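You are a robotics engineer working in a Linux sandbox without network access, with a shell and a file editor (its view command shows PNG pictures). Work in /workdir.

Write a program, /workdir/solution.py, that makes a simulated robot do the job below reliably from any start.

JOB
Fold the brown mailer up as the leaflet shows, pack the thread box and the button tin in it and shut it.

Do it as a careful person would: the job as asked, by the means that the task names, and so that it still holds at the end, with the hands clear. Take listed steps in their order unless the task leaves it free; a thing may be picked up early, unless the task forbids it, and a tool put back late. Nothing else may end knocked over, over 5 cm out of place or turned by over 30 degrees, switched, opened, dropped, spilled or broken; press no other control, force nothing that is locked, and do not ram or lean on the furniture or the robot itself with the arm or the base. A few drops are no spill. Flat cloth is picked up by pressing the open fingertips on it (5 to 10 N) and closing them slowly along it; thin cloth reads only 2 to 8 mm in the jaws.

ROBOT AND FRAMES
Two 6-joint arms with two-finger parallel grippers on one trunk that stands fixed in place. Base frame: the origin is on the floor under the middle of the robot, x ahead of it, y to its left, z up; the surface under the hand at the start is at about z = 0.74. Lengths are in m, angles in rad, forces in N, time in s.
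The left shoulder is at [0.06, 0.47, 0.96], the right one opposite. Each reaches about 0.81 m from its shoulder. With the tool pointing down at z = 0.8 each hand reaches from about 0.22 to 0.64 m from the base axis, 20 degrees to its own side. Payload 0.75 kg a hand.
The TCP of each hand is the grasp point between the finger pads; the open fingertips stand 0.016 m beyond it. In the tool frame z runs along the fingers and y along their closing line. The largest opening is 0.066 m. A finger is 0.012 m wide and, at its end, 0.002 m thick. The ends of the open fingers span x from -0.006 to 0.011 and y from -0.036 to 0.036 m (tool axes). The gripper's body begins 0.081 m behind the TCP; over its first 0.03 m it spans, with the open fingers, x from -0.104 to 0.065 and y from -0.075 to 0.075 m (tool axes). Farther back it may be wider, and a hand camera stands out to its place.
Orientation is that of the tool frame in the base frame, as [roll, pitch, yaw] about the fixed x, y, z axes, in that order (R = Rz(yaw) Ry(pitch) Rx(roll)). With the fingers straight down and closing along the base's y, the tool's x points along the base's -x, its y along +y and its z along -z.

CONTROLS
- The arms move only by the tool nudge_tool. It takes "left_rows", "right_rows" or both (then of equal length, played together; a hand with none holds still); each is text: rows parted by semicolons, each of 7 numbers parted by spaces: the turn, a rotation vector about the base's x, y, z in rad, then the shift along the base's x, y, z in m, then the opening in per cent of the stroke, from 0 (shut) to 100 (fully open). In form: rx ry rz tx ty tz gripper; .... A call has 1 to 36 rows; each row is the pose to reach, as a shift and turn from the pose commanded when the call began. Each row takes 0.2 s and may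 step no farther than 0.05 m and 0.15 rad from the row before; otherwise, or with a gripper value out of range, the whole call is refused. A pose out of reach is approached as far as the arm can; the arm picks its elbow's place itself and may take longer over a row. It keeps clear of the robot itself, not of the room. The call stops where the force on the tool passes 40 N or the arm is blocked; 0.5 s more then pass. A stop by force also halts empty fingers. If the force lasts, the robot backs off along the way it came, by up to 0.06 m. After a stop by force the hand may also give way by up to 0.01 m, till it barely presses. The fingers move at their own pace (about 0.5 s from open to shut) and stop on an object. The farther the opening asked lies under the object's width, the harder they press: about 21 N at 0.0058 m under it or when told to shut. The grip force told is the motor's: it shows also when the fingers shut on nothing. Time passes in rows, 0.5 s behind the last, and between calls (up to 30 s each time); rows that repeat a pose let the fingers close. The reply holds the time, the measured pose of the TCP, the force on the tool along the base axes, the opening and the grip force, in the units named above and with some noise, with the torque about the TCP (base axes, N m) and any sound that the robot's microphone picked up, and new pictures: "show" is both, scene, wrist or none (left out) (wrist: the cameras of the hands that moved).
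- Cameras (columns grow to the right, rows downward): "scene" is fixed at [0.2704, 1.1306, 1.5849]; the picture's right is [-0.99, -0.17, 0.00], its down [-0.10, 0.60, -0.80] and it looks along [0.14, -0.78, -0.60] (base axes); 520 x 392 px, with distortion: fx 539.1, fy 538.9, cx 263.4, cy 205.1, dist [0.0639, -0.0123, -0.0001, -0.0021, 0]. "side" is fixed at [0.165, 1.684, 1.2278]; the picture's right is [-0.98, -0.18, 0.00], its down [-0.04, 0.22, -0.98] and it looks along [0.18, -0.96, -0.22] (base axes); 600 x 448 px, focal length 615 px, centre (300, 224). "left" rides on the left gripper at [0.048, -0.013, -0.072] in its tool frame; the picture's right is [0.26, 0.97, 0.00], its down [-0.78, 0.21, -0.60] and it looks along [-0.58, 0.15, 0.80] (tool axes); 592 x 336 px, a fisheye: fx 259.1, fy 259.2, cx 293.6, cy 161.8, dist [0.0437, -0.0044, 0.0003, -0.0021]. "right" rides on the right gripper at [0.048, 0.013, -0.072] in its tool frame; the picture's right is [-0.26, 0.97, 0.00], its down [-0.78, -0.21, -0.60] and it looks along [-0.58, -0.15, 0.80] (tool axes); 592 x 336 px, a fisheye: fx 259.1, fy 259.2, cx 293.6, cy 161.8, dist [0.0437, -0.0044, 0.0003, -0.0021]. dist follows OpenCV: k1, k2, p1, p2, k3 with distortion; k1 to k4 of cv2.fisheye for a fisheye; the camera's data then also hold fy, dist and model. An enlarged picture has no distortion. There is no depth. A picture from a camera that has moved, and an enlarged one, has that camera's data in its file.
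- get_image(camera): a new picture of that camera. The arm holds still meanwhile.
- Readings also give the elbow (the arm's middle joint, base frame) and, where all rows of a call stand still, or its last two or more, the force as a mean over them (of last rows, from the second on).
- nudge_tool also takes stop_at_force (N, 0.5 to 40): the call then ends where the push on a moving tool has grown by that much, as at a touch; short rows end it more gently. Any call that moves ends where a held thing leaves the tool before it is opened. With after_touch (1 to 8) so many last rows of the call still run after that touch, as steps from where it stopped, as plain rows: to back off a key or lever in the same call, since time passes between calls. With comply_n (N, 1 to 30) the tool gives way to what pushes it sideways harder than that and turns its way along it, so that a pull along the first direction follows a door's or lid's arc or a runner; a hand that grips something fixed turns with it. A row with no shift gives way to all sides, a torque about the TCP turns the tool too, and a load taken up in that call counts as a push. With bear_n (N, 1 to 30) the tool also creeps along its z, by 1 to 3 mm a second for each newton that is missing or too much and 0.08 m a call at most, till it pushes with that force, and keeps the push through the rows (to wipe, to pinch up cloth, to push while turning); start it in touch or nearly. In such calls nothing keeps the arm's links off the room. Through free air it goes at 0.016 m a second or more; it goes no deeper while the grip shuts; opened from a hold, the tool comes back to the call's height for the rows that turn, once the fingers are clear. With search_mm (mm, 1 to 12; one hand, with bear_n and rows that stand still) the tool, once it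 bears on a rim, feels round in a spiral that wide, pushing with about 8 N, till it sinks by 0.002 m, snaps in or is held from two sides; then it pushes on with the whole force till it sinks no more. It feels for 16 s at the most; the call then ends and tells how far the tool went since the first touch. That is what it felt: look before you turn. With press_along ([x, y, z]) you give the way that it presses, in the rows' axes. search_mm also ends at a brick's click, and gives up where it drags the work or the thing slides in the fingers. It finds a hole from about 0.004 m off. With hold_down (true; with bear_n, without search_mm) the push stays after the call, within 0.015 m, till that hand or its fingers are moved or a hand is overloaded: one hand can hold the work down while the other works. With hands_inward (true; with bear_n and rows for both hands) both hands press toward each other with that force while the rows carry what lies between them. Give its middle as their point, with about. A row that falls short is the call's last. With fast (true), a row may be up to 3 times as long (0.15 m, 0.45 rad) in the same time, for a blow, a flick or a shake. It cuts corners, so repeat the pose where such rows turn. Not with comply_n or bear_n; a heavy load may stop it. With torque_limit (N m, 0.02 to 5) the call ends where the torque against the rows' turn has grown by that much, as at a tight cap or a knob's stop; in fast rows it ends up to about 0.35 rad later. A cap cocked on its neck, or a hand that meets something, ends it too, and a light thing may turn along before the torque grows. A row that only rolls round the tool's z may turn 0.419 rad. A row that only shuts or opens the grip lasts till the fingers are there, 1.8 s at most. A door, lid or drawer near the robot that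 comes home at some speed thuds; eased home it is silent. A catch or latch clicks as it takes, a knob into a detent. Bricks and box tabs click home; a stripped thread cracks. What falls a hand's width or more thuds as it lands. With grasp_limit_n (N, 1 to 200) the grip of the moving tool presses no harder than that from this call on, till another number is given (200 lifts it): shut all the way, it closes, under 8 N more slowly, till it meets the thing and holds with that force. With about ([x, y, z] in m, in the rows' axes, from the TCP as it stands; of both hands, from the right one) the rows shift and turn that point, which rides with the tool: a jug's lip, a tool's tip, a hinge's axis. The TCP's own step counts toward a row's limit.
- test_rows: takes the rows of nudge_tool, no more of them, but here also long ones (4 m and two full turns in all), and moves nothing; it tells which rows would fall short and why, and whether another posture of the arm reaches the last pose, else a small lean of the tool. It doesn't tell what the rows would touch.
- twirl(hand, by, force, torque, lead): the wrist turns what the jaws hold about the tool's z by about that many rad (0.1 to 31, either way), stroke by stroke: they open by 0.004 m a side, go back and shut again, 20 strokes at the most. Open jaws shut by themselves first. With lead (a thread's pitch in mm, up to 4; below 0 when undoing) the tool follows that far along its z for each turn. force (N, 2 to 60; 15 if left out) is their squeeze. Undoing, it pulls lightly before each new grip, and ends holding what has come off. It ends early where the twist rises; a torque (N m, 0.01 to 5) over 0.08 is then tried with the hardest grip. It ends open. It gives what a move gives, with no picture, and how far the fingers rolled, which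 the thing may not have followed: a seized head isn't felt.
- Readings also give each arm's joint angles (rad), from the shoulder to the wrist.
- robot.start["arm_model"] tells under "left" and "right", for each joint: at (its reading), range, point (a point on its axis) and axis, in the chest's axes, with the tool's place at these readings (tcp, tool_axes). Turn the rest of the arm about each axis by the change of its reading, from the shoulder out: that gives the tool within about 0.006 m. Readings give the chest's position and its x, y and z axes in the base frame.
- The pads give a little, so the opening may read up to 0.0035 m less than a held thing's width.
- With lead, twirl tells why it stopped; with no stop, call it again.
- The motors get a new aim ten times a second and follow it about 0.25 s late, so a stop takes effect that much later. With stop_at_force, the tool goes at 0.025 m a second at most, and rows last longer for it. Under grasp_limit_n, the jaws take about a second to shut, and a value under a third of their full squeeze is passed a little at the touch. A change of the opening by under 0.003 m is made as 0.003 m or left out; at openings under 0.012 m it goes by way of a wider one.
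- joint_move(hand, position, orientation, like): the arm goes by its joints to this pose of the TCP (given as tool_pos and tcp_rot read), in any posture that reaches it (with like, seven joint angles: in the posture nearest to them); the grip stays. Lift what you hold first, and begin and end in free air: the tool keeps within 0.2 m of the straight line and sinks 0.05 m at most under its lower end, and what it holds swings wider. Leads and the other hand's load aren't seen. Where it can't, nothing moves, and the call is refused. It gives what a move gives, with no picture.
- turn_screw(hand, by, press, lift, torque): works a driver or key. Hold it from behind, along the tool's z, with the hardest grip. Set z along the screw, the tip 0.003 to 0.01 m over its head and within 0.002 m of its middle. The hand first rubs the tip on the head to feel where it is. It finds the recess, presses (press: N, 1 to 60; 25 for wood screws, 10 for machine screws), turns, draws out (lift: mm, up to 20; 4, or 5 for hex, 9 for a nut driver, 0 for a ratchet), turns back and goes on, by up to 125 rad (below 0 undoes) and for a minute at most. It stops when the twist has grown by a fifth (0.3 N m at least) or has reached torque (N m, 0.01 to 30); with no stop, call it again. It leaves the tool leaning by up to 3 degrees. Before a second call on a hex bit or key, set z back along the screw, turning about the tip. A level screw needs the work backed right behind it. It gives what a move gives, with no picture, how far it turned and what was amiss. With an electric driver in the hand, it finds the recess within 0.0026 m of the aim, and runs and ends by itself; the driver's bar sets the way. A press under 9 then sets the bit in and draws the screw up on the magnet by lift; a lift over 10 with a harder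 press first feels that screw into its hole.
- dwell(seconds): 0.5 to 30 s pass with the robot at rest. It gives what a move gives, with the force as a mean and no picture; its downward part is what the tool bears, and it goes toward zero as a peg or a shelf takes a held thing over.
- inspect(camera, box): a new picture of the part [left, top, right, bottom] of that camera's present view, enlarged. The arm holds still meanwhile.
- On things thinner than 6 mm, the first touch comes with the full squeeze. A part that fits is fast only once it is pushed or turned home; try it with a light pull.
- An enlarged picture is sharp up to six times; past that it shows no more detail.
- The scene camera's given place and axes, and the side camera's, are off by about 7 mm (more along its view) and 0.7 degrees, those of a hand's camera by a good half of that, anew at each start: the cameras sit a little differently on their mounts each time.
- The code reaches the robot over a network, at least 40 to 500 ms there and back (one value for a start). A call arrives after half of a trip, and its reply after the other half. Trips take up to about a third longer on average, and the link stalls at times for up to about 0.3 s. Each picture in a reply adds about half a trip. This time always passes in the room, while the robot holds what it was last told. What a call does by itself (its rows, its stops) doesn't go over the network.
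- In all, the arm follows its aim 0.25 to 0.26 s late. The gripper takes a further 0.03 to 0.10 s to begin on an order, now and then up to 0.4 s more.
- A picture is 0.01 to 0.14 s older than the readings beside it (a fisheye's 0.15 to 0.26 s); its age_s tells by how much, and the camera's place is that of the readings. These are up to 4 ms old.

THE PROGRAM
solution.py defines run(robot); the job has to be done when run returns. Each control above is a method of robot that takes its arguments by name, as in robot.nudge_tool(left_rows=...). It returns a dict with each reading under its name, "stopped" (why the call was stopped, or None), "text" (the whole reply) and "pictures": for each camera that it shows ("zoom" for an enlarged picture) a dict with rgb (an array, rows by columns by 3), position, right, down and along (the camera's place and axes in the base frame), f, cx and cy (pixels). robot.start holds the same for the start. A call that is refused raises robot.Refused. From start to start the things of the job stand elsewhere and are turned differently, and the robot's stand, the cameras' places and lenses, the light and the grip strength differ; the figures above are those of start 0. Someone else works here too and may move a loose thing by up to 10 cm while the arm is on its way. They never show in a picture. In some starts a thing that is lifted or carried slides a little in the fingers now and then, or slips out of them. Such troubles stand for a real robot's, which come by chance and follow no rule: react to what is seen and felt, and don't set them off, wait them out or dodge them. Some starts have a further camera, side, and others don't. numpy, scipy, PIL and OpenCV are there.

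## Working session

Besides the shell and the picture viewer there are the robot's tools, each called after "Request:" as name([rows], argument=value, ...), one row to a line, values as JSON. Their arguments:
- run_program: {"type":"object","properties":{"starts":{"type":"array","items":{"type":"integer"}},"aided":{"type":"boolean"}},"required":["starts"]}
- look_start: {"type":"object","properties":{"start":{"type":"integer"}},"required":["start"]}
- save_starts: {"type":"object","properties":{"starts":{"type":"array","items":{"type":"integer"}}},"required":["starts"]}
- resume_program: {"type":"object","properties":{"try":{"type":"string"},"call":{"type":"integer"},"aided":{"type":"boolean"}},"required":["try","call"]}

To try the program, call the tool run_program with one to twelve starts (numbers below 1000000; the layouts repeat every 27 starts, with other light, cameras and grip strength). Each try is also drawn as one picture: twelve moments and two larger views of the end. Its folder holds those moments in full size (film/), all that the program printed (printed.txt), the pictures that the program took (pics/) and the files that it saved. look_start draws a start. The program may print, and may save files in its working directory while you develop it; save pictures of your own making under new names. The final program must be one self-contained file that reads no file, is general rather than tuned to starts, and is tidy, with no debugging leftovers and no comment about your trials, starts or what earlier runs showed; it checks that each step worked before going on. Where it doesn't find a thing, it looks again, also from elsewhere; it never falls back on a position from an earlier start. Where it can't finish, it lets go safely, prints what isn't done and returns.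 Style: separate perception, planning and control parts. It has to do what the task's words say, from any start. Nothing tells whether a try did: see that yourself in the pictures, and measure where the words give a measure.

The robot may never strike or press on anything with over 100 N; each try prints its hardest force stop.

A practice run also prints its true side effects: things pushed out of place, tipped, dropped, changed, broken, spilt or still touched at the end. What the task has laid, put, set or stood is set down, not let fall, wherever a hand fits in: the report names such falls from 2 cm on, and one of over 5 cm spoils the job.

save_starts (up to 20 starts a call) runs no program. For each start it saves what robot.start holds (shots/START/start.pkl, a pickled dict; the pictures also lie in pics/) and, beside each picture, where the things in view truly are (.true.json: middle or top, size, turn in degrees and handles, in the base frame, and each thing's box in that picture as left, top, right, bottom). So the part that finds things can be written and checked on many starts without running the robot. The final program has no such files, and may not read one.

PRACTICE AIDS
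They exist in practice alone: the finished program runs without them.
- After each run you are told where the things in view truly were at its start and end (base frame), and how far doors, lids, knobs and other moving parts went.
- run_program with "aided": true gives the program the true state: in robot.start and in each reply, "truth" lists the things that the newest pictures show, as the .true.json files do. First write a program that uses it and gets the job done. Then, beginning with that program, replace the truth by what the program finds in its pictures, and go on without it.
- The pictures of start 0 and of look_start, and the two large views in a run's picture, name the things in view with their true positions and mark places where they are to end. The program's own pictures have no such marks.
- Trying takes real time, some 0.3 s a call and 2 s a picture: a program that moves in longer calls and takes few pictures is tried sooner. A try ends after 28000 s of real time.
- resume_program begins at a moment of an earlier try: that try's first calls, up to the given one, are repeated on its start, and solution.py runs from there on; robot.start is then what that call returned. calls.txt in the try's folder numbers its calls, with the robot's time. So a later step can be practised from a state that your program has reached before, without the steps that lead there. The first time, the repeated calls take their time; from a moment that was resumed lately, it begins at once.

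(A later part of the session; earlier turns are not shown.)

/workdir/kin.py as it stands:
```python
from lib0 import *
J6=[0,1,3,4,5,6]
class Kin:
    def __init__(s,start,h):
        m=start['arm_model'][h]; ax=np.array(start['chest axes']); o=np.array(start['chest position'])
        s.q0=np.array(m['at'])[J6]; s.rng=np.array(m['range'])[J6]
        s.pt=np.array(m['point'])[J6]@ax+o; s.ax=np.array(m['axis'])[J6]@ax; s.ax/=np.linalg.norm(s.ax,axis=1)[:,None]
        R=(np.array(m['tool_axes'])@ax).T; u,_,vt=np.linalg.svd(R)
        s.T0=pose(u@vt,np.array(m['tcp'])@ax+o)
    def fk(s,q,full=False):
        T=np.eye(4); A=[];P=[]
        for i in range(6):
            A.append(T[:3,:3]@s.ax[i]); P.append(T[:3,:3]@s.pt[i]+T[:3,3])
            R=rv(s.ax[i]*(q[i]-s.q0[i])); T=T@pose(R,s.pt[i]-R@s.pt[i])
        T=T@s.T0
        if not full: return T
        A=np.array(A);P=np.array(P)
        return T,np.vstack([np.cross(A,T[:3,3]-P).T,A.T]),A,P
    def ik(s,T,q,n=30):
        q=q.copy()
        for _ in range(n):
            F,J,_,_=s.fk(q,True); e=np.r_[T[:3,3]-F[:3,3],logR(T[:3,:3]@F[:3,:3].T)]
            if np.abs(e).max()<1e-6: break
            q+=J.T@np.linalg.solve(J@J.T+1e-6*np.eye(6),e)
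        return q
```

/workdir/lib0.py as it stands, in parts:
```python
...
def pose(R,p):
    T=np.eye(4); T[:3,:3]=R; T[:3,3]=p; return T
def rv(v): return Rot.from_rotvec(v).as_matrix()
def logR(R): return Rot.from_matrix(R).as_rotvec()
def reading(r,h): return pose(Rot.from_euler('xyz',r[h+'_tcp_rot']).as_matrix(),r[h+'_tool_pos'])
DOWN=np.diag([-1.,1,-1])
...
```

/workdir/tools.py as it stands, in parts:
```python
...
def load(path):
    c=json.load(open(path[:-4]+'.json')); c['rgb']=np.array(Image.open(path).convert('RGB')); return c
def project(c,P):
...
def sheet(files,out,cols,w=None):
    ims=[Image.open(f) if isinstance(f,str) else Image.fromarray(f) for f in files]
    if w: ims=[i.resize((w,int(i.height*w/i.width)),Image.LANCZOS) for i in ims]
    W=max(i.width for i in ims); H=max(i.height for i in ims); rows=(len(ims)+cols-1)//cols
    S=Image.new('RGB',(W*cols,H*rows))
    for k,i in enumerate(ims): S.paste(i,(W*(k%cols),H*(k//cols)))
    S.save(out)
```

```bash
cd /workdir; cat > blank.py <<'E'
from kin import *
from tools import project,load,sheet
from scipy.ndimage import map_coordinates
from scipy.optimize import least_squares
HALF=[(263,0),(263,53),(261.5,60.6),(257,67),(250.6,71.5),(243,73),(210.5,73),(210.5,77.5),(203.5,77.5),(186,126.5),(155,126.5),(135,112),(120,97),(114,83),(113.5,77.5),(110.5,77.5),(110.5,85.5),(108.5,85.5),(107,108),(93,132),(58.5,132),(55,128.5),None,(53,132),(53,148),(49,148),(46,211.5),(11,211.5),None,(-11,211.5),(-46,211.5),(-49,148),(-53,148),(-53,132),None,(-55,128.5),(-58.5,132),(-93,132),(-107,108),(-108.5,85.5),(-110.5,85.5),(-110.5,10)]
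def samples(step=4.):
    P=[];N=[];I=[]
    for sg in(1,-1):
        for k,(a,b) in enumerate(zip(HALF,HALF[1:])):
            if a is None or b is None: continue
            a=np.array(a,float)*[1,sg]; b=np.array(b,float)*[1,sg]; l=np.linalg.norm(b-a)
            if l<7: continue
            t=(b-a)/l; n=np.array([t[1],-t[0]])*sg
            m=int(l/step)
            for f in (np.arange(m)+.5)/m: P.append([*(a+(b-a)*f),1.5]); N.append([*n,0]); I.append(k)
    return np.array(P)/1000,np.array(N),np.array(I)
P0,N0,I0=samples()
def campose(c): return pose(np.array([c['right'],c['down'],c['along']]).T,c['position'])
def proj(c,T,P):
    q=P@T[:3,:3].T+T[:3,3]; d=dict(c); d.update(position=[0,0,0],right=[1,0,0],down=[0,1,0],along=[0,0,1]); return project(d,q)
def delta(x): return pose(rv(x[:3]),x[3:6])
def fit(c,T,ranges=(14,8,4,3,3),verbose=False):
    im=cv2.GaussianBlur(c['rgb'].astype(np.float32),(0,0),.6); F=im[...,0]-im[...,2]; V=im.max(2)
    h,w=F.shape
    for rg in ranges:
        p=proj(c,T,P0); tg=proj(c,T,P0+np.cross([0,0,1],N0)*.001)-p; tg/=np.linalg.norm(tg,axis=1)[:,None]
        n=np.stack([tg[:,1],-tg[:,0]],1); n*=np.sign(((proj(c,T,P0+N0*.001)-p)*n).sum(1))[:,None]
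        s=np.arange(-rg-3,rg+3.01,.5); X=p[:,None]+s[None,:,None]*n[:,None]
        f=map_coordinates(F,[X[...,1],X[...,0]],order=1); v=map_coordinates(V,[X[...,1],X[...,0]],order=1)
        g=f[:,4:-8]-f[:,8:-4]; ok=(f[:,12:]<8)&(v[:,12:]>80)&(f[:,:-12]>25); g=g*ok
        k=g.argmax(1).clip(1,g.shape[1]-2); i=np.arange(len(k)); a,b,d=g[i,k-1],g[i,k],g[i,k+1]
        off=s[6:-6][k]+.25*(a-d)/np.minimum(a-2*b+d,-1e-3)
        good=(b>20)&(a>0)&(d>0)&(p[:,0]>3)&(p[:,0]<w-3)&(p[:,1]>3)&(p[:,1]<h-3)&((P0@T[2,:3]+T[2,3])>.02)
        if good.sum()<30: return T,0,9,None
        tp=p[good]+off[good,None]*n[good]
        fun=lambda x:((proj(c,T@delta(x),P0[good])-tp)*n[good]).sum(1)
        r=least_squares(fun,np.zeros(6),loss='cauchy',f_scale=max(.4,rg/6),x_scale=[.1]*3+[.02]*3); T=T@delta(r.x)
    sc=((proj(c,T,P0[good]+N0[good]*.001)-proj(c,T,P0[good]))*n[good]).sum(1)
    return T,good.sum(),np.median(np.abs(r.fun)),(I0[good],-r.fun/sc,P0[good],tp)
def coarse(c,T):
    im=c['rgb'].astype(np.float32); F=np.clip((im[...,0]-im[...,2])/40,-1,1)*(im.max(2)>80)
    best=None
    for a in np.radians(np.arange(-8,9,2)):
        G=np.arange(-.04,.041,.004); dx,dy=np.meshgrid(G,G); D=np.stack([dx.ravel(),dy.ravel(),0*dx.ravel()],1)
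        sc=0
        for sg in(1,-1):
            Q=(P0[::3]-sg*N0[::3]*.005)@rv([0,0,a]).T; p=proj(c,T,Q[None]+D[:,None])
            sc=sc+sg*map_coordinates(F,[p[...,1],p[...,0]],order=0).sum(1)
        k=sc.argmax()
        if best is None or sc[k]>best[0]: best=(sc[k],T@pose(rv([0,0,a]),D[k]))
    return best[1]
def draw(c,T,k=2):
    im=cv2.resize(c['rgb'],None,fx=k,fy=k,interpolation=cv2.INTER_CUBIC)
    for x,y in (proj(c,T,P0)+.5)*k-.5:
        if abs(x)<1e4 and abs(y)<1e4: cv2.circle(im,(int(round(x)),int(round(y))),1,(255,0,0),-1)
    return im
E
cat > an1.py <<'E'
from blank import *
import glob
np.set_printoptions(precision=1,suppress=True,linewidth=200)
L=pickle.load(open('runs/006_start20/log.pkl','rb'))
M=pose(rv([0,0,np.radians(10.2)]),[.335,.095,.7415])
fs=sorted(glob.glob('runs/006_start20/pics/*.png'))[4:]
ims=[];res=[];D=[]
for (i,e),f in zip([(i,e) for i,e in enumerate(L) if e['tag']=='look'],fs):
    if i>105: break
    h=e['cam']; c=load(f); C=campose(c); T=coarse(c,np.linalg.inv(C)@M); T,n,err,ex=fit(c,T)
    Ct=M@np.linalg.inv(T); R=reading(L[i-1]['r'],h)
    tcp=np.array([.048,-.013 if h=='left' else .013,-.072]); loc=-(C[:3,:3].T@R[:3,:3])@tcp
    dp=(Ct[:3,:3]@loc+Ct[:3,3])-(C[:3,:3]@loc+C[:3,3])
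    print(i,h[0],n,'%.2f'%err,'dcam',(Ct[:3,3]-C[:3,3])*1000,'dtcp',dp*1000,'dr',np.degrees(logR(Ct[:3,:3]@C[:3,:3].T)))
    ims.append(draw(c,T,1))
    if ex and err<.4: res.append(np.c_[ex[0],ex[1]]); D.append(dict(i=i,h=h,c={k:v for k,v in c.items() if k!='rgb'},T=T,P=ex[2],tp=ex[3],q=np.array(L[i-1]['r'][h+'_joint angles'])[J6],n=n))
pickle.dump(D,open('cal1.pkl','wb'))
res=np.vstack(res)
print([(HALF[int(k)],round(float(np.median(res[res[:,0]==k,1])),1)) for k in np.unique(res[:,0])])
sheet(ims[::4][:9],'v/a.png',3)
E
python3 an1.py
```

```text
3 l 100 0.12 dcam [-7.1 11.4 -1.9] dtcp [-6.6  7.4  0.1] dr [-2.2  0.7  2.1]
5 l 151 0.09 dcam [-7.7  9.  -3.2] dtcp [-4.1  8.9 -1. ] dr [-1.9  0.4  3.1]
7 l 133 0.20 dcam [-7.3  7.3 -3. ] dtcp [-6.3  5.  -1.1] dr [-2.1  0.7  1.9]
9 l 118 0.14 dcam [-5.9  7.7 -1.1] dtcp [-4.8  5.   0.7] dr [-1.8  0.8  2.2]
11 l 162 0.15 dcam [-7.  -0.2 -4.4] dtcp [-6.2  2.  -5.1] dr [-1.1  1.1  2.3]
13 l 136 0.13 dcam [-6.1  3.4 -0.4] dtcp [-2.4  4.   1.3] dr [-1.4  0.1  3.1]
15 l 141 0.16 dcam [-5.8  3.2  0.1] dtcp [-2.1  3.8  1.7] dr [-1.4  0.1  3.2]
17 l 135 0.11 dcam [-6.   3.6 -0.3] dtcp [-2.4  4.1  1.4] dr [-1.5  0.1  3.1]
19 l 133 0.09 dcam [-6.6  3.3  0. ] dtcp [-2.9  3.9  1.7] dr [-1.5  0.1  3.2]
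21 l 145 0.18 dcam [-5.4  3.2 -0.1] dtcp [-1.8  3.7  1.5] dr [-1.4  0.2  3.1]
23 l 160 0.16 dcam [-4.8 -5.1  0.9] dtcp [-4.6 -3.4  0.7] dr [-1.1  0.5  2.7]
25 l 168 0.12 dcam [ 1.7 -2.   4.9] dtcp [2.1 0.7 4.6] dr [-1.   0.5  3.2]
27 l 155 0.09 dcam [-8.2  6.4 -2.1] dtcp [-5.9  4.8 -0.6] dr [-1.5  0.4  2.8]
29 l 129 0.11 dcam [2.4 0.6 4.3] dtcp [2.6 2.9 4. ] dr [-1.2  0.5  3. ]
31 l 186 0.20 dcam [-4.  -3.4  2.9] dtcp [-2.3 -2.2  3.4] dr [-1.2  0.4  2.9]
33 l 192 0.16 dcam [-7.9  1.2 -1.2] dtcp [-6.6 -0.2  0.1] dr [-1.7  0.5  2.2]
35 l 190 0.18 dcam [-7.6  1.4 -1.1] dtcp [-6.3  0.   0.3] dr [-1.7  0.5  2.2]
37 l 193 0.14 dcam [-7.8  1.2 -1.5] dtcp [-6.5 -0.1 -0.1] dr [-1.8  0.6  2.2]
39 l 190 0.14 dcam [-7.9  1.3 -1.3] dtcp [-6.6 -0.   0.1] dr [-1.8  0.5  2.2]
41 l 193 0.18 dcam [-7.8  0.9 -0.8] dtcp [-6.5 -0.3  0.4] dr [-1.7  0.6  2.3]
43 l 169 0.16 dcam [-7.5 -0.6 -1.7] dtcp [-5.7 -0.8 -0.3] dr [-1.8  0.4  2.3]
45 l 174 0.11 dcam [-4.5 -2.2 -0.2] dtcp [-4.3 -1.7 -0.1] dr [-1.8  0.6  2.1]
47 l 115 0.11 dcam [ 4.  -1.1  6.2] dtcp [1.  0.2 4.1] dr [-1.   1.7  2.5]
49 l 116 0.17 dcam [ 2.5 12.1  1. ] dtcp [3.6 8.1 2.3] dr [-1.6  0.5  2.8]
51 l 114 0.14 dcam [ 3.4 12.4 -0.3] dtcp [4.3 8.4 1.4] dr [-1.7  0.8  2.8]
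53 l 107 0.11 dcam [5.  7.2 4. ] dtcp [5.1 3.3 4.5] dr [-1.8  0.2  1.8]
55 l 108 0.11 dcam [6.  7.1 3.5] dtcp [5.9 3.3 4.1] dr [-1.8  0.3  1.8]
57 l 107 0.10 dcam [5.2 7.2 3.8] dtcp [5.2 3.4 4.2] dr [-1.8  0.2  1.8]
59 l 109 0.11 dcam [5.5 7.1 3.8] dtcp [5.5 3.3 4.3] dr [-1.9  0.2  1.7]
61 l 108 0.11 dcam [5.2 7.1 3.8] dtcp [5.2 3.2 4.3] dr [-1.8  0.2  1.8]
65 r 174 0.19 dcam [ 6.2 -2.   2.2] dtcp [ 6.4 -5.   1. ] dr [-1.   0.7 -2.1]
67 r 156 0.15 dcam [ 4.9 -2.3  1.4] dtcp [ 4.7 -5.5  0.1] dr [-1.2  0.9 -2. ]
69 r 88 0.10 dcam [1.9 4.7 5.1] dtcp [2.1 4.8 5.1] dr [-0.8  1.8 -1. ]
71 r 156 0.19 dcam [ 5.  -2.3  2. ] dtcp [ 5.5 -6.   1.7] dr [-0.5  0.2 -2.6]
73 r 125 0.15 dcam [ 3.5 -4.2  0.7] dtcp [ 2.4 -7.  -0. ] dr [-0.4  0.7 -2.1]
75 r 106 0.19 dcam [ 2.4 -1.6  0.9] dtcp [ 1.1 -4.6 -1.2] dr [-0.8  1.7 -2. ]
77 r 106 0.18 dcam [ 2.9 -1.7  0.3] dtcp [ 1.8 -4.8 -1.6] dr [-0.7  1.6 -2.2]
79 r 106 0.20 dcam [ 2.8 -1.9  0.1] dtcp [ 1.8 -4.9 -1.8] dr [-0.6  1.5 -2.1]
81 r 105 0.23 dcam [ 2.9 -1.5  0.4] dtcp [ 1.8 -4.6 -1.5] dr [-0.7  1.6 -2.1]
83 r 107 0.21 dcam [ 2.7 -1.6  0.4] dtcp [ 1.5 -4.8 -1.5] dr [-0.7  1.6 -2.2]
85 r 165 0.21 dcam [ 6.2 -1.4  4.9] dtcp [ 7.6 -3.6  5.9] dr [ 1.  -0.2 -1.9]
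87 r 175 0.14 dcam [6.4 1.6 5.2] dtcp [8.7 0.2 5.7] dr [ 0.5  0.2 -2. ]
89 r 122 0.14 dcam [5.4 2.  3.2] dtcp [6.7 1.3 2.4] dr [-0.7  1.1 -1.9]
91 r 159 0.12 dcam [3.2 4.6 4.7] dtcp [3.8 4.3 4.1] dr [-0.7  1.6 -1.4]
93 r 173 0.13 dcam [2.3 3.2 4.9] dtcp [3.5 2.6 4.2] dr [ 0.1  1.7 -1.3]
95 r 173 0.14 dcam [3.  2.8 4.5] dtcp [4.  2.3 3.9] dr [ 0.1  1.7 -1.2]
97 r 172 0.13 dcam [3.4 2.9 4.5] dtcp [4.3 2.4 3.9] dr [ 0.2  1.7 -1.1]
99 r 170 0.12 dcam [3.1 3.  4.9] dtcp [4.1 2.5 4.2] dr [ 0.1  1.7 -1.2]
101 r 174 0.14 dcam [3.  2.9 4.5] dtcp [4.2 2.3 3.8] dr [ 0.1  1.6 -1.3]
103 r 168 0.13 dcam [2.9 3.1 4.9] dtcp [4.  2.4 4. ] dr [-0.1  1.5 -1.3]
105 r 118 0.14 dcam [4.6 0.9 3.8] dtcp [6.2 0.5 4.6] dr [ 0.9  0.2 -1.6]
[((263, 0), -0.1), ((263, 53), -0.7), ((261.5, 60.6), -1.2), ((257, 67), -1.3), ((250.6, 71.5), -1.1), ((243, 73), -0.4), ((210.5, 77.5), 0.1), ((203.5, 77.5), 0.2), ((186, 126.5), 0.1), ((155, 126.5), 0.5), ((135, 112), 0.6), ((120, 97), 0.4), ((110.5, 77.5), -0.6), ((108.5, 85.5), 0.2), ((107, 108), -0.1), ((93, 132), 0.1), ((53, 132), 0.2), ((49, 148), 0.1), ((46, 211.5), -0.3), ((-11, 211.5), -0.2), ((-46, 211.5), -0.0), ((-53, 148), -0.0), ((-58.5, 132), 0.2), ((-93, 132), -0.4), ((-107, 108), 3.7), ((-110.5, 85.5), 0.0)]
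```

View /workdir/v/a.png

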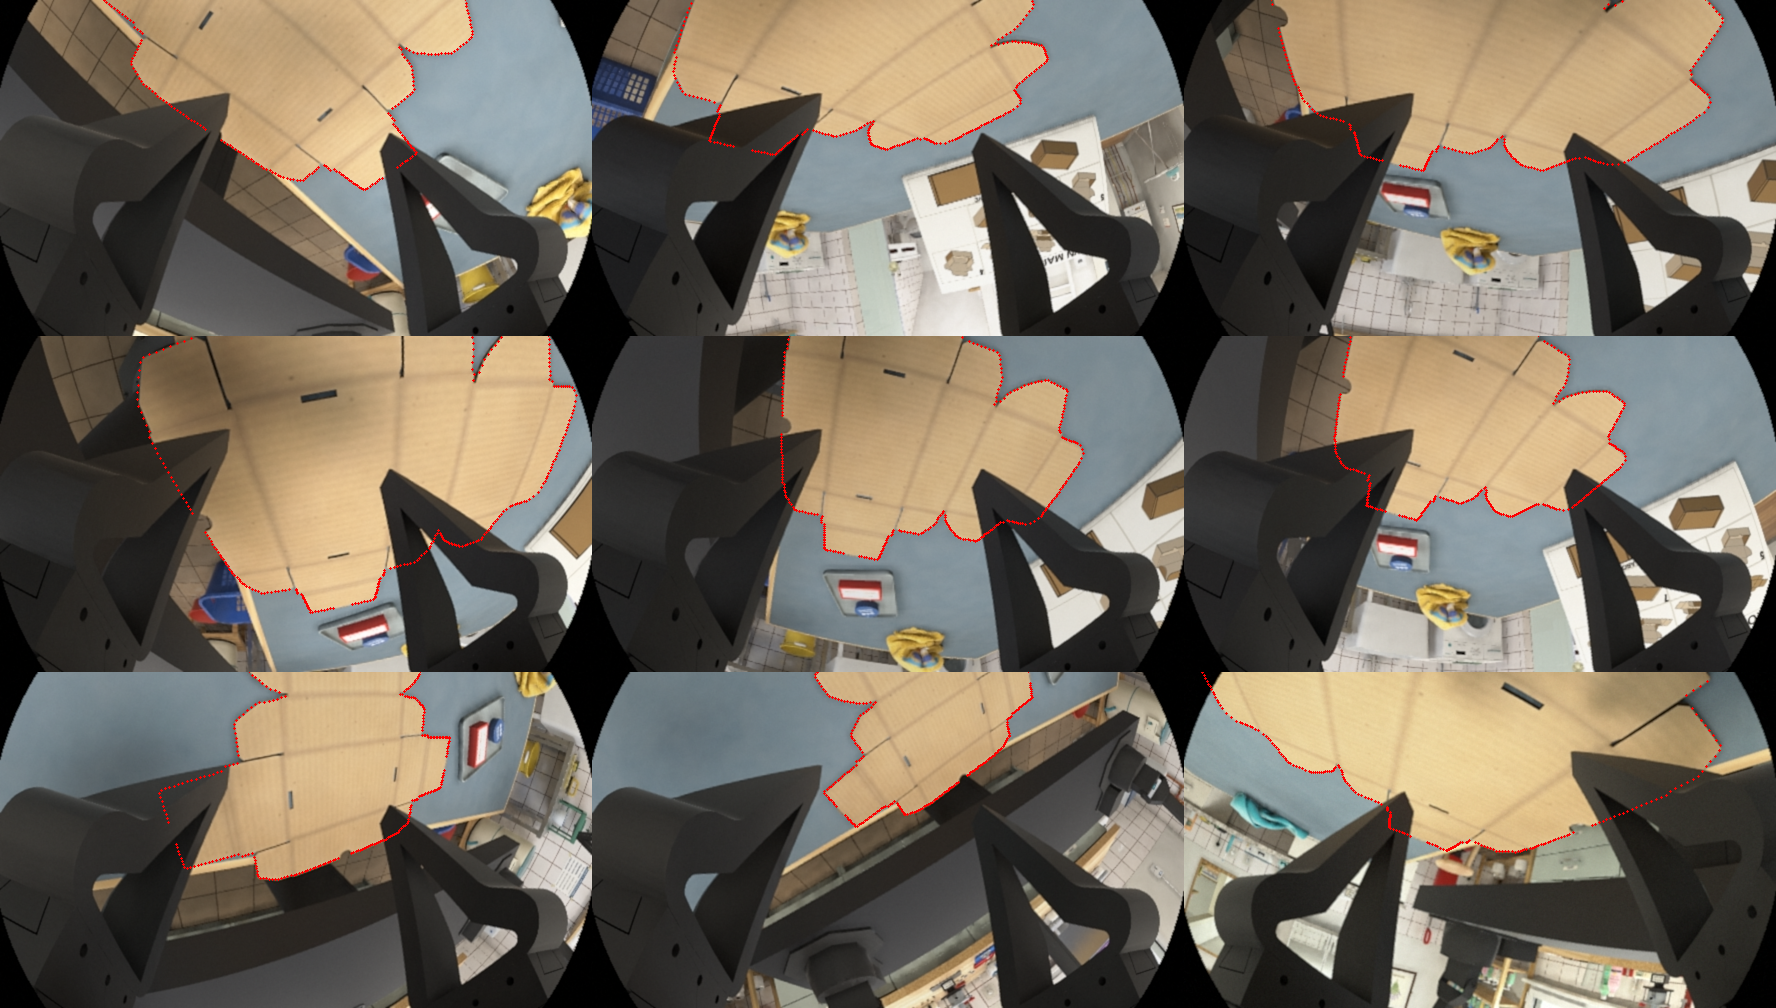

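```bash
cd /workdir; cat > an2.py <<'E'
from blank import *
np.set_printoptions(precision=1,suppress=True,linewidth=200)
L=pickle.load(open('runs/006_start20/log.pkl','rb')); D=pickle.load(open('cal1.pkl','rb'))
K={h:Kin(L[0]['r'],h) for h in('left','right')}
M0=pose(rv([0,0,np.radians(10.2)]),[.335,.095,.7415])
for h in K:
    DD=[d for d in D if d['h']==h]; k=K[h]
    Cm=np.linalg.inv(reading(L[0]['r'],h))@campose(L[0]['pics'][h])
    for d in DD:
        d['q']=k.ik(campose(d['c'])@np.linalg.inv(Cm),d['q'],3) if abs(d['q'][4])>.15 else d['q']
        T,J,A,P=k.fk(d['q'],True)
        com=[(P[1]+P[2])/2,(P[2]+P[3])/2,(P[3]+P[4])/2,(P[4]+P[5])/2,T[:3,3]-.1*T[:3,2]]; ms=[.8,.35,.3,.1,.7]
        d['g']=np.array([sum(m*9.8*np.cross(c-P[j],[0,0,-1])@A[j] for n,(c,m) in enumerate(zip(com,ms)) if n+1>=j) for j in range(6)])
    def res(x,mode):
        out=[]
        for d in DD:
            dq=x[:6].copy()
            if mode>=2: dq[1:5]+=x[15:19]*d['g'][1:5]
            if mode>=3: dq[3:5]+=x[19:21]*np.tanh(d['g'][3:5]/.05)
            C=k.fk(d['q']+dq)@Cm@delta(x[6:12]*(mode>=1))
            M=M0@pose(rv([0,0,x[12]]),[x[13],x[14],0]); Ct=M@np.linalg.inv(d['T'])
            loc=np.linalg.inv(Cm)[:,3]
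            out.append(np.r_[((Ct-C)@loc)[:3]*1000,np.degrees(logR(Ct[:3,:3]@C[:3,:3].T))*3])
        return np.array(out)
    for mode in range(4):
        r=least_squares(lambda x:np.r_[res(x,mode).ravel(),x[:6]/.05,x[6:9]/.01,x[9:12]/.005,x[12]/.003,x[13:15]/.0005,x[15:]/.05],np.zeros(21),x_scale=.01)
        e=res(r.x,mode); print(h,mode,'rms',e.std(0),'dq(mrad)',r.x[:6]*1000,'mount',r.x[6:12]*1000,'k',r.x[15:]*1000)
E
python3 an2.py
```

```text
left 0 rms [3.7 3.1 1.6 0.8 0.8 0.6] dq(mrad) [ -8.4  -4.6   6.6  32.1 -16.7  16.3] mount [ 0. -0. -0. -0.  0. -0.] k [0. 0. 0. 0. 0. 0.]
left 1 rms [0.9 0.9 1.6 0.4 0.4 0.5] dq(mrad) [-14.1  -8.5  13.6  35.1 -16.5   9.9] mount [-4.1  3.5  3.4 -5.2 -1.7 -2.4] k [0. 0. 0. 0. 0. 0.]
left 2 rms [1.  0.9 1.5 0.4 0.4 0.5] dq(mrad) [-13.9  -5.5  24.1  34.  -15.8  10.6] mount [-3.8  3.1  3.1 -5.3 -1.6 -2.5] k [ -0.4  -3.7  -8.5 -13.    0.    0. ]
left 3 rms [1.  0.9 1.5 0.5 0.5 0.4] dq(mrad) [-14.   -5.5  23.8  34.  -15.8  10.6] mount [-3.8  2.9  2.9 -5.3 -1.6 -2.5] k [ -0.4  -3.6 -15.5 -10.5   1.4  -0.4]
right 0 rms [1.6 3.4 2.5 0.7 0.5 1.2] dq(mrad) [-6.8 -1.4 -9.3 -6.2 26.1 36.1] mount [-0.  0.  0. -0. -0.  0.] k [0. 0. 0. 0. 0. 0.]
right 1 rms [0.7 0.6 0.6 0.4 0.4 1. ] dq(mrad) [-1.7  3.4 -8.8 -6.3 21.2 38.2] mount [-2.7 -3.8  0.1 -3.8  3.9  0.4] k [0. 0. 0. 0. 0. 0.]
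right 2 rms [0.6 0.6 0.6 0.4 0.4 1. ] dq(mrad) [-1.9 -6.2  2.4 -5.7 19.9 37. ] mount [-2.9 -3.9 -0.1 -3.8  3.3  1.1] k [ 1.  -3.2  6.2  8.1  0.   0. ]
right 3 rms [0.6 0.6 0.6 0.4 0.3 1. ] dq(mrad) [-1.9 -5.9  2.4 -6.4 19.8 37.2] mount [-2.9 -4.  -0.1 -3.9  3.3  1.1] k [ 0.9 -3.2 18.8  7.6 -2.9  0.3]
```

```bash
cd /workdir; cat > an3.py <<'E'
from blank import *
np.set_printoptions(precision=2,suppress=True,linewidth=200)
L=pickle.load(open('runs/006_start20/log.pkl','rb'))
K={h:Kin(L[0]['r'],h) for h in('left','right')}
for h,rg in(('left',range(1,48)),('right',range(1,92))):
    k=K[h]; R0=reading(L[0]['r'],h); print(h,'start rot',np.degrees(logR(R0[:3,:3]@DOWN.T)),R0[:3,3],L[0]['r'][h+'_ft_force'])
    S=[]
    for i in rg:
        e=L[i]
        if e['tag']!='move' or e['hand']!=h: continue
        r=e['r']; q=np.array(r[h+'_joint angles'])[J6]
        if abs(q[4])<.15: continue
        T,J,A,P=k.fk(q,True); tau=J.T@np.r_[r[h+'_ft_force'],r[h+'_torque']]
        S.append((e['cmd'][h],q,tau))
    def err(x): return np.array([k.ik(pose(C[:3,:3]@rv(x[3:6]),C[:3,3]+x[:3]),q,4)-q for C,q,t in S])
    TAU=np.array([s[2] for s in S])
    r=least_squares(lambda x:((err(x)+TAU*x[6:12])*1000).ravel(),np.zeros(12),x_scale=.01,loss='soft_l1')
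    print('init',r.x[:3]*1000,np.degrees(r.x[3:6]),'kp',1/r.x[6:],'res',r.fun.reshape(-1,6).std(0))
    for a,b in zip(err(r.x)*1000,TAU): print(a.round().astype(int),b)
E
python3 an3.py
```

```text
left start rot [ 0.72  0.57 -0.21] [0.34 0.1  1.01] [-0.4, 0.6, -0.1]
init [-0.2   0.31  7.78] [ 0.9  -0.58  0.04] kp [ 325.78   82.4   315.07  291.43 -527.16  -63.58] res [ 3.15 10.74  5.59  4.91  5.99  5.33]
[ -1 -17   6  -3 -16  -4] [ 0.59  1.24  3.6   0.23  2.26 -0.01]
[  4  -7 -17  -1   7   1] [-0.26  0.79  3.04 -0.16  2.05  0.01]
[ -5 -36   2   0   3 -11] [-0.5   0.78 -2.34 -0.24 -2.04 -0.  ]
[  2  -8   5 -13   1  10] [ 0.2  -0.66 -1.6  -0.15 -0.73  0.1 ]
[  1  -5 -12   7   3  -2] [ 0.58 -0.04  2.32 -0.24  1.2  -0.09]
[  2 -31   2   0  -2   5] [-0.81  0.84 -2.3  -0.09 -1.41 -0.13]
[ -3  -5 -12  -2   3  -4] [ 0.71  0.24  2.69 -0.12  1.31  0.04]
[-3 -3  0  7 -9 -9] [ 0.23 -1.03 -0.07 -0.03  0.4  -0.08]
[ -3 -29  -5   0   0  -2] [ 0.06  2.37  0.72  0.03 -0.31  0.11]
[  4 -20  -9   0  -5   2] [-0.01  1.5   1.26  0.06  0.35 -0.02]
[ -4 -26   6   8  -9  -1] [ 0.28  0.91 -2.04  0.09 -0.94 -0.03]
[ 5 -3 -8 -8 -3  2] [-0.22  0.52  2.87  0.05  1.39  0.05]
[  3  -3   5  -2 -11   1] [-0.56 -1.69 -1.55  0.04 -0.46  0.06]
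[ -5 -25 -10   2   1 -11] [ 0.05  2.34  1.28 -0.07 -0.11  0.06]
[  5 -29  -7  -7   1   1] [-0.14  1.8   1.4  -0.02 -0.07  0.03]
[  6 -27   4  -5  -5   8] [ 0.04 -0.   -3.    0.17 -1.84  0.04]
[ -1  -1 -10  -4  -1  -1] [-0.02  0.72  2.94 -0.01  1.46  0.01]
[ -1  -3   4  -4 -10   1] [-0.26 -0.86 -1.12 -0.05 -0.19  0.01]
[ -1 -18 -14  -4   4   1] [ 0.24  1.11  1.34  0.06  0.22 -0.02]
[ -1 -22   7  -5 -11  10] [-0.38 -0.1  -2.87 -0.02 -1.61  0.06]
[  3   0 -21  -1   3   1] [-0.42  0.48  2.43  0.08  1.27  0.05]
[  3 -18   1  -6  -3   1] [-0.07  0.24 -2.25 -0.17 -0.79  0.07]
right start rot [-0.49  0.69  0.21] [ 0.37 -0.25  1.07] [-0.1, 0.6, 0.1]
init [0.17 0.44 5.3 ] [-0.64 -0.9   0.08] kp [-527.97   72.17  180.03  -72.5  1764.29  -56.45] res [ 2.36 11.43  6.42  4.98  7.06  6.09]
[ -4 -24  11   5 -12  -5] [-0.13 -0.23 -2.62 -0.11 -1.32  0.01]
[  3  -4 -16  -1  -9   2] [-0.24 -0.05  2.38 -0.17  1.72 -0.04]
[  4  -4 -21   0   3   7] [ 0.31  1.4   3.73 -0.31  2.52 -0.06]
[ -3 -30  -9   4   8  -1] [-0.16  1.44 -2.02  0.15 -1.71 -0.09]
[ -2  -1 -22   4   3  -3] [-0.71  0.78  3.24  0.27  2.21  0.08]
[ -3 -34   2  -5  -7   6] [ 0.82  1.01 -2.58 -0.08 -1.67 -0.02]
[  4  -1 -20 -10 -12  18] [ 0.87 -0.12  2.05 -0.03  1.28 -0.06]
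[  1 -26  -4  -1  -5   2] [-0.47  0.83 -1.5   0.08 -0.74  0.09]
[  1 -14 -24   7   7  -3] [ 0.27  1.07  2.25 -0.11  0.89 -0.1 ]
[  1  -8 -18   7  -5  -3] [ 0.13 -0.09  1.7  -0.1   1.06 -0.08]
[  1 -31 -17   2   7  -3] [-0.07  2.89  1.05  0.03  0.03  0.04]
[  2 -23  -4 -10  11   4] [ 1.06  1.54 -1.68 -0.19 -1.58  0.1 ]
[  0  -5 -17   5  -2  -6] [-0.28  0.11  2.43  0.34  1.26 -0.05]
[  1 -12  -5   3  -4  -3] [ 0.87  0.79  2.05  0.03  2.32 -0.05]
[ -2 -35  -1   2   0   1] [-0.96  1.17 -2.46  0.01 -1.68 -0.02]
```

```bash
cd /workdir; python3 -c "
from blank import *
ims=[]
for s in (0,1,2,3):
  d=pickle.load(open(f'shots/{s}/start.pkl','rb'))
  for h in ('left','right'):
    c=d['pictures'][h]; T=reading(d,h)
    for sg in(-1,1):
        P=np.array([[x,sg*y,z] for x,y,z in[(-.004,.033,.016),(.008,.033,.016),(.008,.035,.016)]])@T[:3,:3].T+T[:3,3]
        p=project(c,P); x0,y0=(p.mean(0)-[24,20]).astype(int)
        im=cv2.resize(c['rgb'][y0:y0+48,x0:x0+48],None,fx=6,fy=6,interpolation=cv2.INTER_CUBIC)
        for q in p: cv2.circle(im,tuple(((q-[x0,y0]+.5)*6).astype(int).tolist()),2,(255,0,0),-1)
        ims.append(im)
    print(s,h,c['f'],c['cx'],c['cy'],c['dist'],((np.linalg.inv(T)@campose(c))[:3,3]*1000).round(1),d[h+'_gripper_width'])
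sheet(ims,'v/a.png',4)
"
```

```text
0 left 259.1 293.6 161.8 [ 0.0437 -0.0044  0.0003 -0.0021] [ 47.7 -12.5 -73.4] 0.066
0 right 259.1 293.6 161.8 [ 0.0437 -0.0044  0.0003 -0.0021] [ 47.8  13.3 -72.2] 0.066
1 left 259.1 293.6 161.8 [ 0.0437 -0.0044  0.0003 -0.0021] [ 47.5 -13.  -73.5] 0.0661
1 right 259.1 293.6 161.8 [ 0.0437 -0.0044  0.0003 -0.0021] [ 47.9  12.5 -72.1] 0.0661
2 left 259.1 293.6 161.8 [ 0.0437 -0.0044  0.0003 -0.0021] [ 47.9 -13.2 -73.3] 0.066
2 right 259.1 293.6 161.8 [ 0.0437 -0.0044  0.0003 -0.0021] [ 48.1  12.7 -72.4] 0.066
3 left 259.1 293.6 161.8 [ 0.0437 -0.0044  0.0003 -0.0021] [ 48.6 -12.3 -73.2] 0.066
3 right 259.1 293.6 161.8 [ 0.0437 -0.0044  0.0003 -0.0021] [ 48.4  13.3 -72. ] 0.066
```

View /workdir/v/a.png

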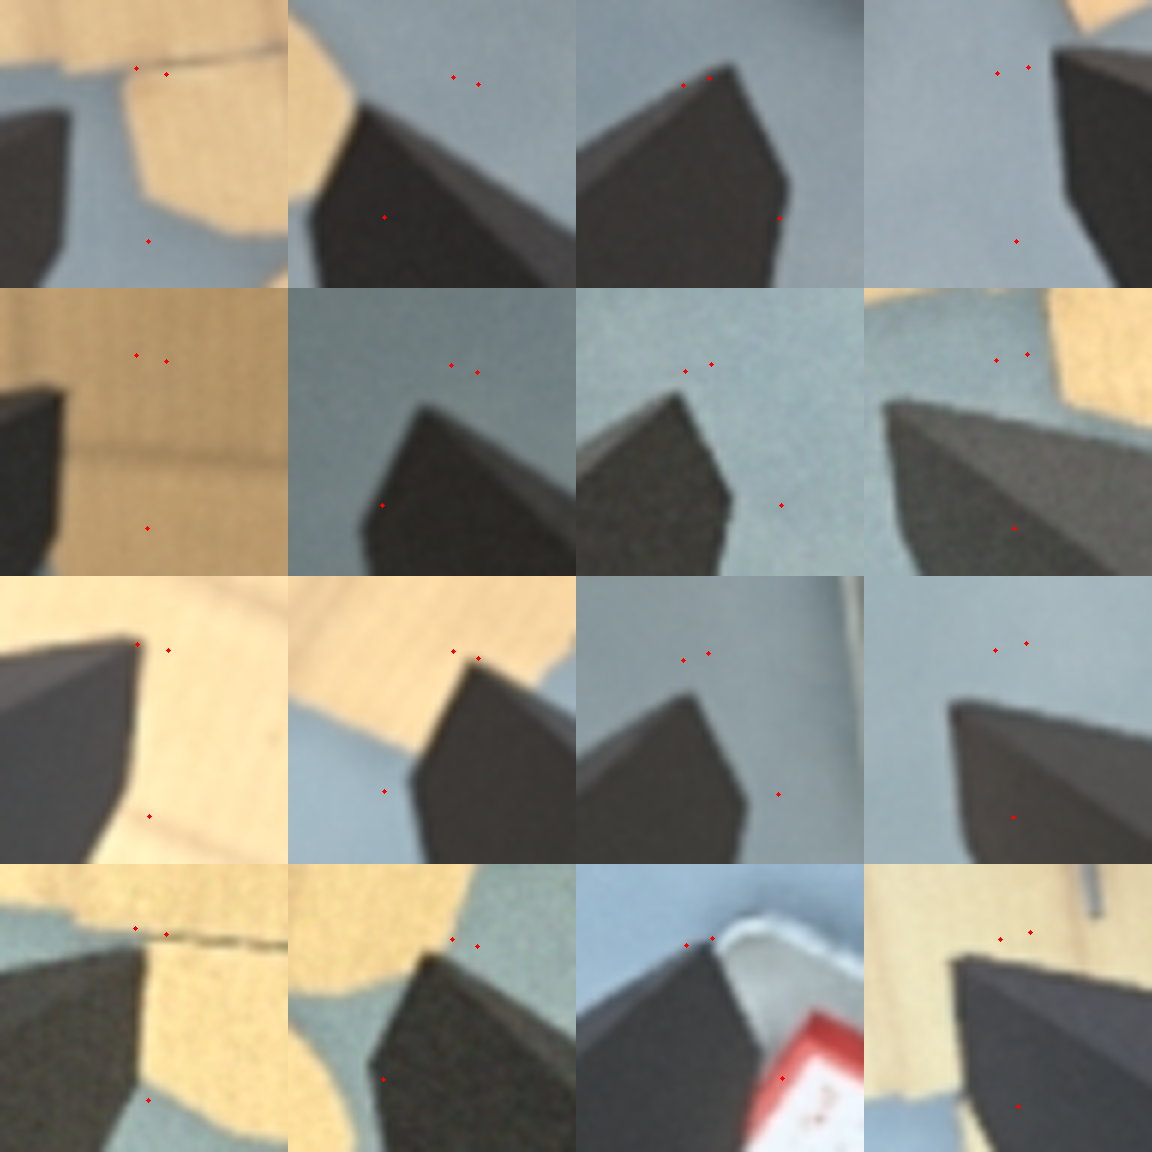

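```bash
cd /workdir; cat > fing.py <<'E'
from blank import *
np.set_printoptions(precision=2,suppress=True,linewidth=200)
G0=np.array([.007,-.004,.0335,.016,.0015,.36,.42,-.36,.03])
def fpts(g):
    xa,xb,yi,z0,th,cx,cy,bx,by=g
    t=np.arange(.003,.036,.002)[:,None]; f=np.linspace(.2,.8,6)[:,None]
    A=np.array([xa,yi,z0]);B=np.array([xb,yi,z0]);C=np.array([xa,yi+th,z0])
    dC=np.array([cx,cy,-1]); dB=np.array([bx,by,-1])
    P=np.vstack([C+t*dC,A+f*(B-A),B+t*dB]); T=np.vstack([-dC+0*t,(B-A)+0*f,dB+0*t])
    T/=np.linalg.norm(T,axis=1)[:,None]
    return np.vstack([P,P*[1,-1,1]]),np.vstack([T,-T*[1,-1,1]])
def nrm(c,T,g):
    P,Tg=fpts(g); p=proj(c,T,P); t=proj(c,T,P+Tg*.0005)-p; t/=np.linalg.norm(t,axis=1)[:,None]
    return p,np.stack([-t[:,1],t[:,0]],1)
def measure(c,T,g,rg):
    V=np.log(cv2.GaussianBlur(c['rgb'].astype(np.float32).max(2),(0,0),.6)+60)
    p,n=nrm(c,T,g); s=np.arange(-rg-1.5,rg+1.51,.25); X=p[:,None]+s[None,:,None]*n[:,None]
    v=np.exp(map_coordinates(V,[X[...,1],X[...,0]],order=1))-60; gr=(v[:,10:-2]-v[:,2:-10])
    k=gr.argmax(1); return p+s[6:-6][k][:,None]*n,n,gr.max(1)>25
PR=np.array([.007]*3+[.003]*3)
def fitm(c,T,g):
    V=cv2.GaussianBlur(c['rgb'].astype(np.float32).max(2),(0,0),1); p,n=nrm(c,T,g); H=len(p)//2; tp=p.copy()
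    G=np.arange(-34,35.); D=np.stack(np.meshgrid(G,G),-1).reshape(-1,1,2)
    for sl in(slice(0,H),slice(H,None)):
        a=p[sl]+3*n[sl]+D; b=p[sl]-3*n[sl]+D
        sc=(np.minimum(map_coordinates(V,[a[...,1],a[...,0]],order=0),140)-np.minimum(map_coordinates(V,[b[...,1],b[...,0]],order=0),140)).sum(1)
        tp[sl]+=D[sc.argmax()]
    x=least_squares(lambda x:np.r_[(nrm(c,delta(x)@T,g)[0]-tp).ravel()/4,x/PR],np.zeros(6),x_scale=PR).x
    for rg in(6,3,2):
        tp,n,ok=measure(c,delta(x)@T,g,rg)
        r=least_squares(lambda x:np.r_[((nrm(c,delta(x)@T,g)[0]-tp)*n).sum(1)[ok]/.7,x/PR],x,x_scale=PR,loss='soft_l1'); x=r.x
    return x,tp,n,ok,np.median(abs(r.fun[:-6]))*.7
if __name__=='__main__':
    S=[]
    for s in range(27):
        d=pickle.load(open(f'shots/{s}/start.pkl','rb'))
        for h in('left','right'): S.append([s,h,d['pictures'][h],np.linalg.inv(campose(d['pictures'][h]))@reading(d,h)])
    TM={}
    for h in('left','right'):
        A=np.array([np.linalg.inv(e[3]) for e in S if e[1]==h]); C=pose(Rot.from_matrix(A[:,:3,:3]).mean().as_matrix(),np.median(A[:,:3,3],0)); TM[h]=np.linalg.inv(C); print(h,C[:3,3]*1000,A[:,:3,3].std(0)*1000,np.round(C[:3,:3].T,4).tolist())
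    g=G0.copy()
    for it in range(4):
        F=[fitm(c,TM[h],g) for s,h,c,T in S]
        from scipy.sparse import lil_matrix
        use=[i for i,f in enumerate(F) if f[4]<1.5 and f[3].sum()>50]
        def fun(z):
            return np.concatenate([np.r_[((nrm(S[i][2],delta(z[9+6*k:15+6*k])@TM[S[i][1]],z[:9])[0]-F[i][1])*F[i][2]).sum(1)*F[i][3]/.7,z[9+6*k:15+6*k]/PR] for k,i in enumerate(use)])
        m=len(F[0][3])+6; sp=lil_matrix((m*len(use),9+6*len(use))); sp[:,:9]=1
        for k in range(len(use)): sp[k*m:(k+1)*m,9+6*k:15+6*k]=1
        r=least_squares(fun,np.r_[g,np.concatenate([F[i][0] for i in use])],jac_sparsity=sp,loss='soft_l1',x_scale=np.r_[[.001]*5,[.03]*4,np.tile(PR,len(use))],max_nfev=30)
        g=r.x[:9]; X=r.x[9:].reshape(-1,6); print(len(use),g*1000,np.median([f[4] for f in F]),'mean',X.mean(0)*1000,'sd',X.std(0)*1000)
    for i in(40,41): print(S[i][:2],F[i][0]*1000, np.linalg.inv(delta(F[i][0]))[:3,3]*1000)
    print([round(f[4],2) for f in F],[int(f[3].sum()) for f in F])
E
time python3 fing.py
```

```text
left [ 48.34 -12.65 -73.34] [0.51 0.57 0.15] [[0.2559, 0.9667, 0.0006], [-0.7757, 0.2057, -0.5966], [-0.5769, 0.1522, 0.8025]]
right [ 48.27  12.82 -72.23] [0.28 0.34 0.16] [[-0.256, 0.9667, 0.0001], [-0.7757, -0.2054, -0.5967], [-0.5768, -0.1528, 0.8025]]
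45 [   3.18   -7.96   38.02   25.41    3.5   209.42  409.72 -379.55   93.7 ] 0.39139982142242047 mean [-2.77 -2.26 -0.44 -0.17  0.34  0.55] sd [9.99 5.41 4.17 3.74 2.52 5.39]
54 [  12.28    3.54   29.39    6.46    1.9   209.05  414.46 -354.33   95.16] 0.25498440344237494 mean [ 0.18 -0.85 -0.7  -0.49 -0.22 -0.21] sd [3.18 2.37 4.07 2.81 2.24 4.73]
54 [  15.13    7.14   27.03    0.14    1.99  207.22  412.48 -353.49   96.4 ] 0.20404268104236542 mean [ 0.32 -1.38 -0.8  -0.39 -0.37 -0.39] sd [3.35 2.84 4.15 3.16 2.05 4.35]
54 [  15.16    7.11   27.05    0.2     1.85  204.62  419.01 -352.07   95.86] 0.17848257913043977 mean [ 0.3  -1.22 -0.7  -0.4  -0.36 -0.39] sd [3.51 2.92 4.13 3.14 2.06 4.36]
[20, 'left'] [ 0.52  0.41 -5.63  2.76  0.14  0.83] [-2.76 -0.16 -0.83]
[20, 'right'] [ 5.84  1.26 -0.52  5.95 -4.15 -1.04] [-5.95  4.16  1.01]
[np.float64(0.21), np.float64(0.13), np.float64(0.18), np.float64(0.05), np.float64(0.19), np.float64(0.07), np.float64(0.03), np.float64(0.05), np.float64(0.05), np.float64(0.22), np.float64(0.08), np.float64(0.23), np.float64(0.2), np.float64(0.21), np.float64(0.02), np.float64(0.18), np.float64(0.05), np.float64(0.21), np.float64(0.2), np.float64(0.03), np.float64(0.03), np.float64(0.23), np.float64(0.02), np.float64(0.22), np.float64(0.22), np.float64(0.03), np.float64(0.21), np.float64(0.2), np.float64(0.2), np.float64(0.2), np.float64(0.04), np.float64(0.03), np.float64(0.18), np.float64(0.08), np.float64(0.13), np.float64(0.22), np.float64(0.13), np.float64(0.22), np.float64(0.13), np.float64(0.18), np.float64(0.03), np.float64(0.09), np.float64(0.22), np.float64(0.2), np.float64(0.12), np.float64(0.23), np.float64(0.24), np.float64(0.23), np.float64(0.18), np.float64(0.07), np.float64(0.22), np.float64(0.23), np.float64(0.04), np.float64(0.04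)] [80, 80, 79, 80, 80, 80, 80, 80, 79, 80, 80, 80, 80, 80, 78, 79, 80, 79, 79, 80, 79, 80, 80, 80, 80, 77, 79, 80, 79, 80, 80, 80, 80, 80, 80, 80, 80, 80, 80, 80, 80, 80, 79, 78, 80, 80, 80, 80, 80, 80, 79, 80, 80, 80]
real	0m27.814s
user	0m27.495s
sys	0m0.488s
```

```bash
cd /workdir; sed -i 's/TM\[h\]=np.linalg.inv(C); print/C[2,3]=-.0722; TM[h]=np.linalg.inv(C); print/; s/return np.concatenate(\[np.r_\[((nrm(S\[i\]\[2\],delta(z\[9+6\*k:15+6\*k\])@TM\[S\[i\]\[1\]\],z\[:9\])/return np.concatenate([np.r_[((nrm(S[i][2],delta(z[9+6*k:15+6*k])@TM[S[i][1]],np.r_[z[:2],.0333,z[3:9]])/; s/g=r.x\[:9\];/g=r.x[:9]; g[2]=.0333;/; s/^    print(\[round.*//; s/for it in range(4)/for it in range(5)/' fing.py; time python3 fing.py | tail -4
```

```text
54 [   7.52   -2.36   33.3    17.46    2.22  206.63  413.25 -347.69   92.62] 0.16608021466414913 mean [ 0.06 -1.28 -0.73 -0.51  0.02  0.12] sd [3.33 2.52 4.07 2.77 2.56 5.2 ]
54 [   7.51   -2.36   33.3    17.46    2.26  207.58  410.33 -347.57   92.52] 0.1611887067449544 mean [ 0.07 -1.32 -0.74 -0.51  0.03  0.12] sd [3.37 2.55 4.06 2.77 2.55 5.2 ]
[20, 'left'] [ 1.24  0.5  -5.04  6.2   0.33  2.13] [-6.2  -0.36 -2.13]
[20, 'right'] [ 4.08  0.88 -0.89  4.52 -4.37 -1.16] [-4.53  4.37  1.13]
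real	0m27.719s
user	0m27.517s
sys	0m0.396s
```

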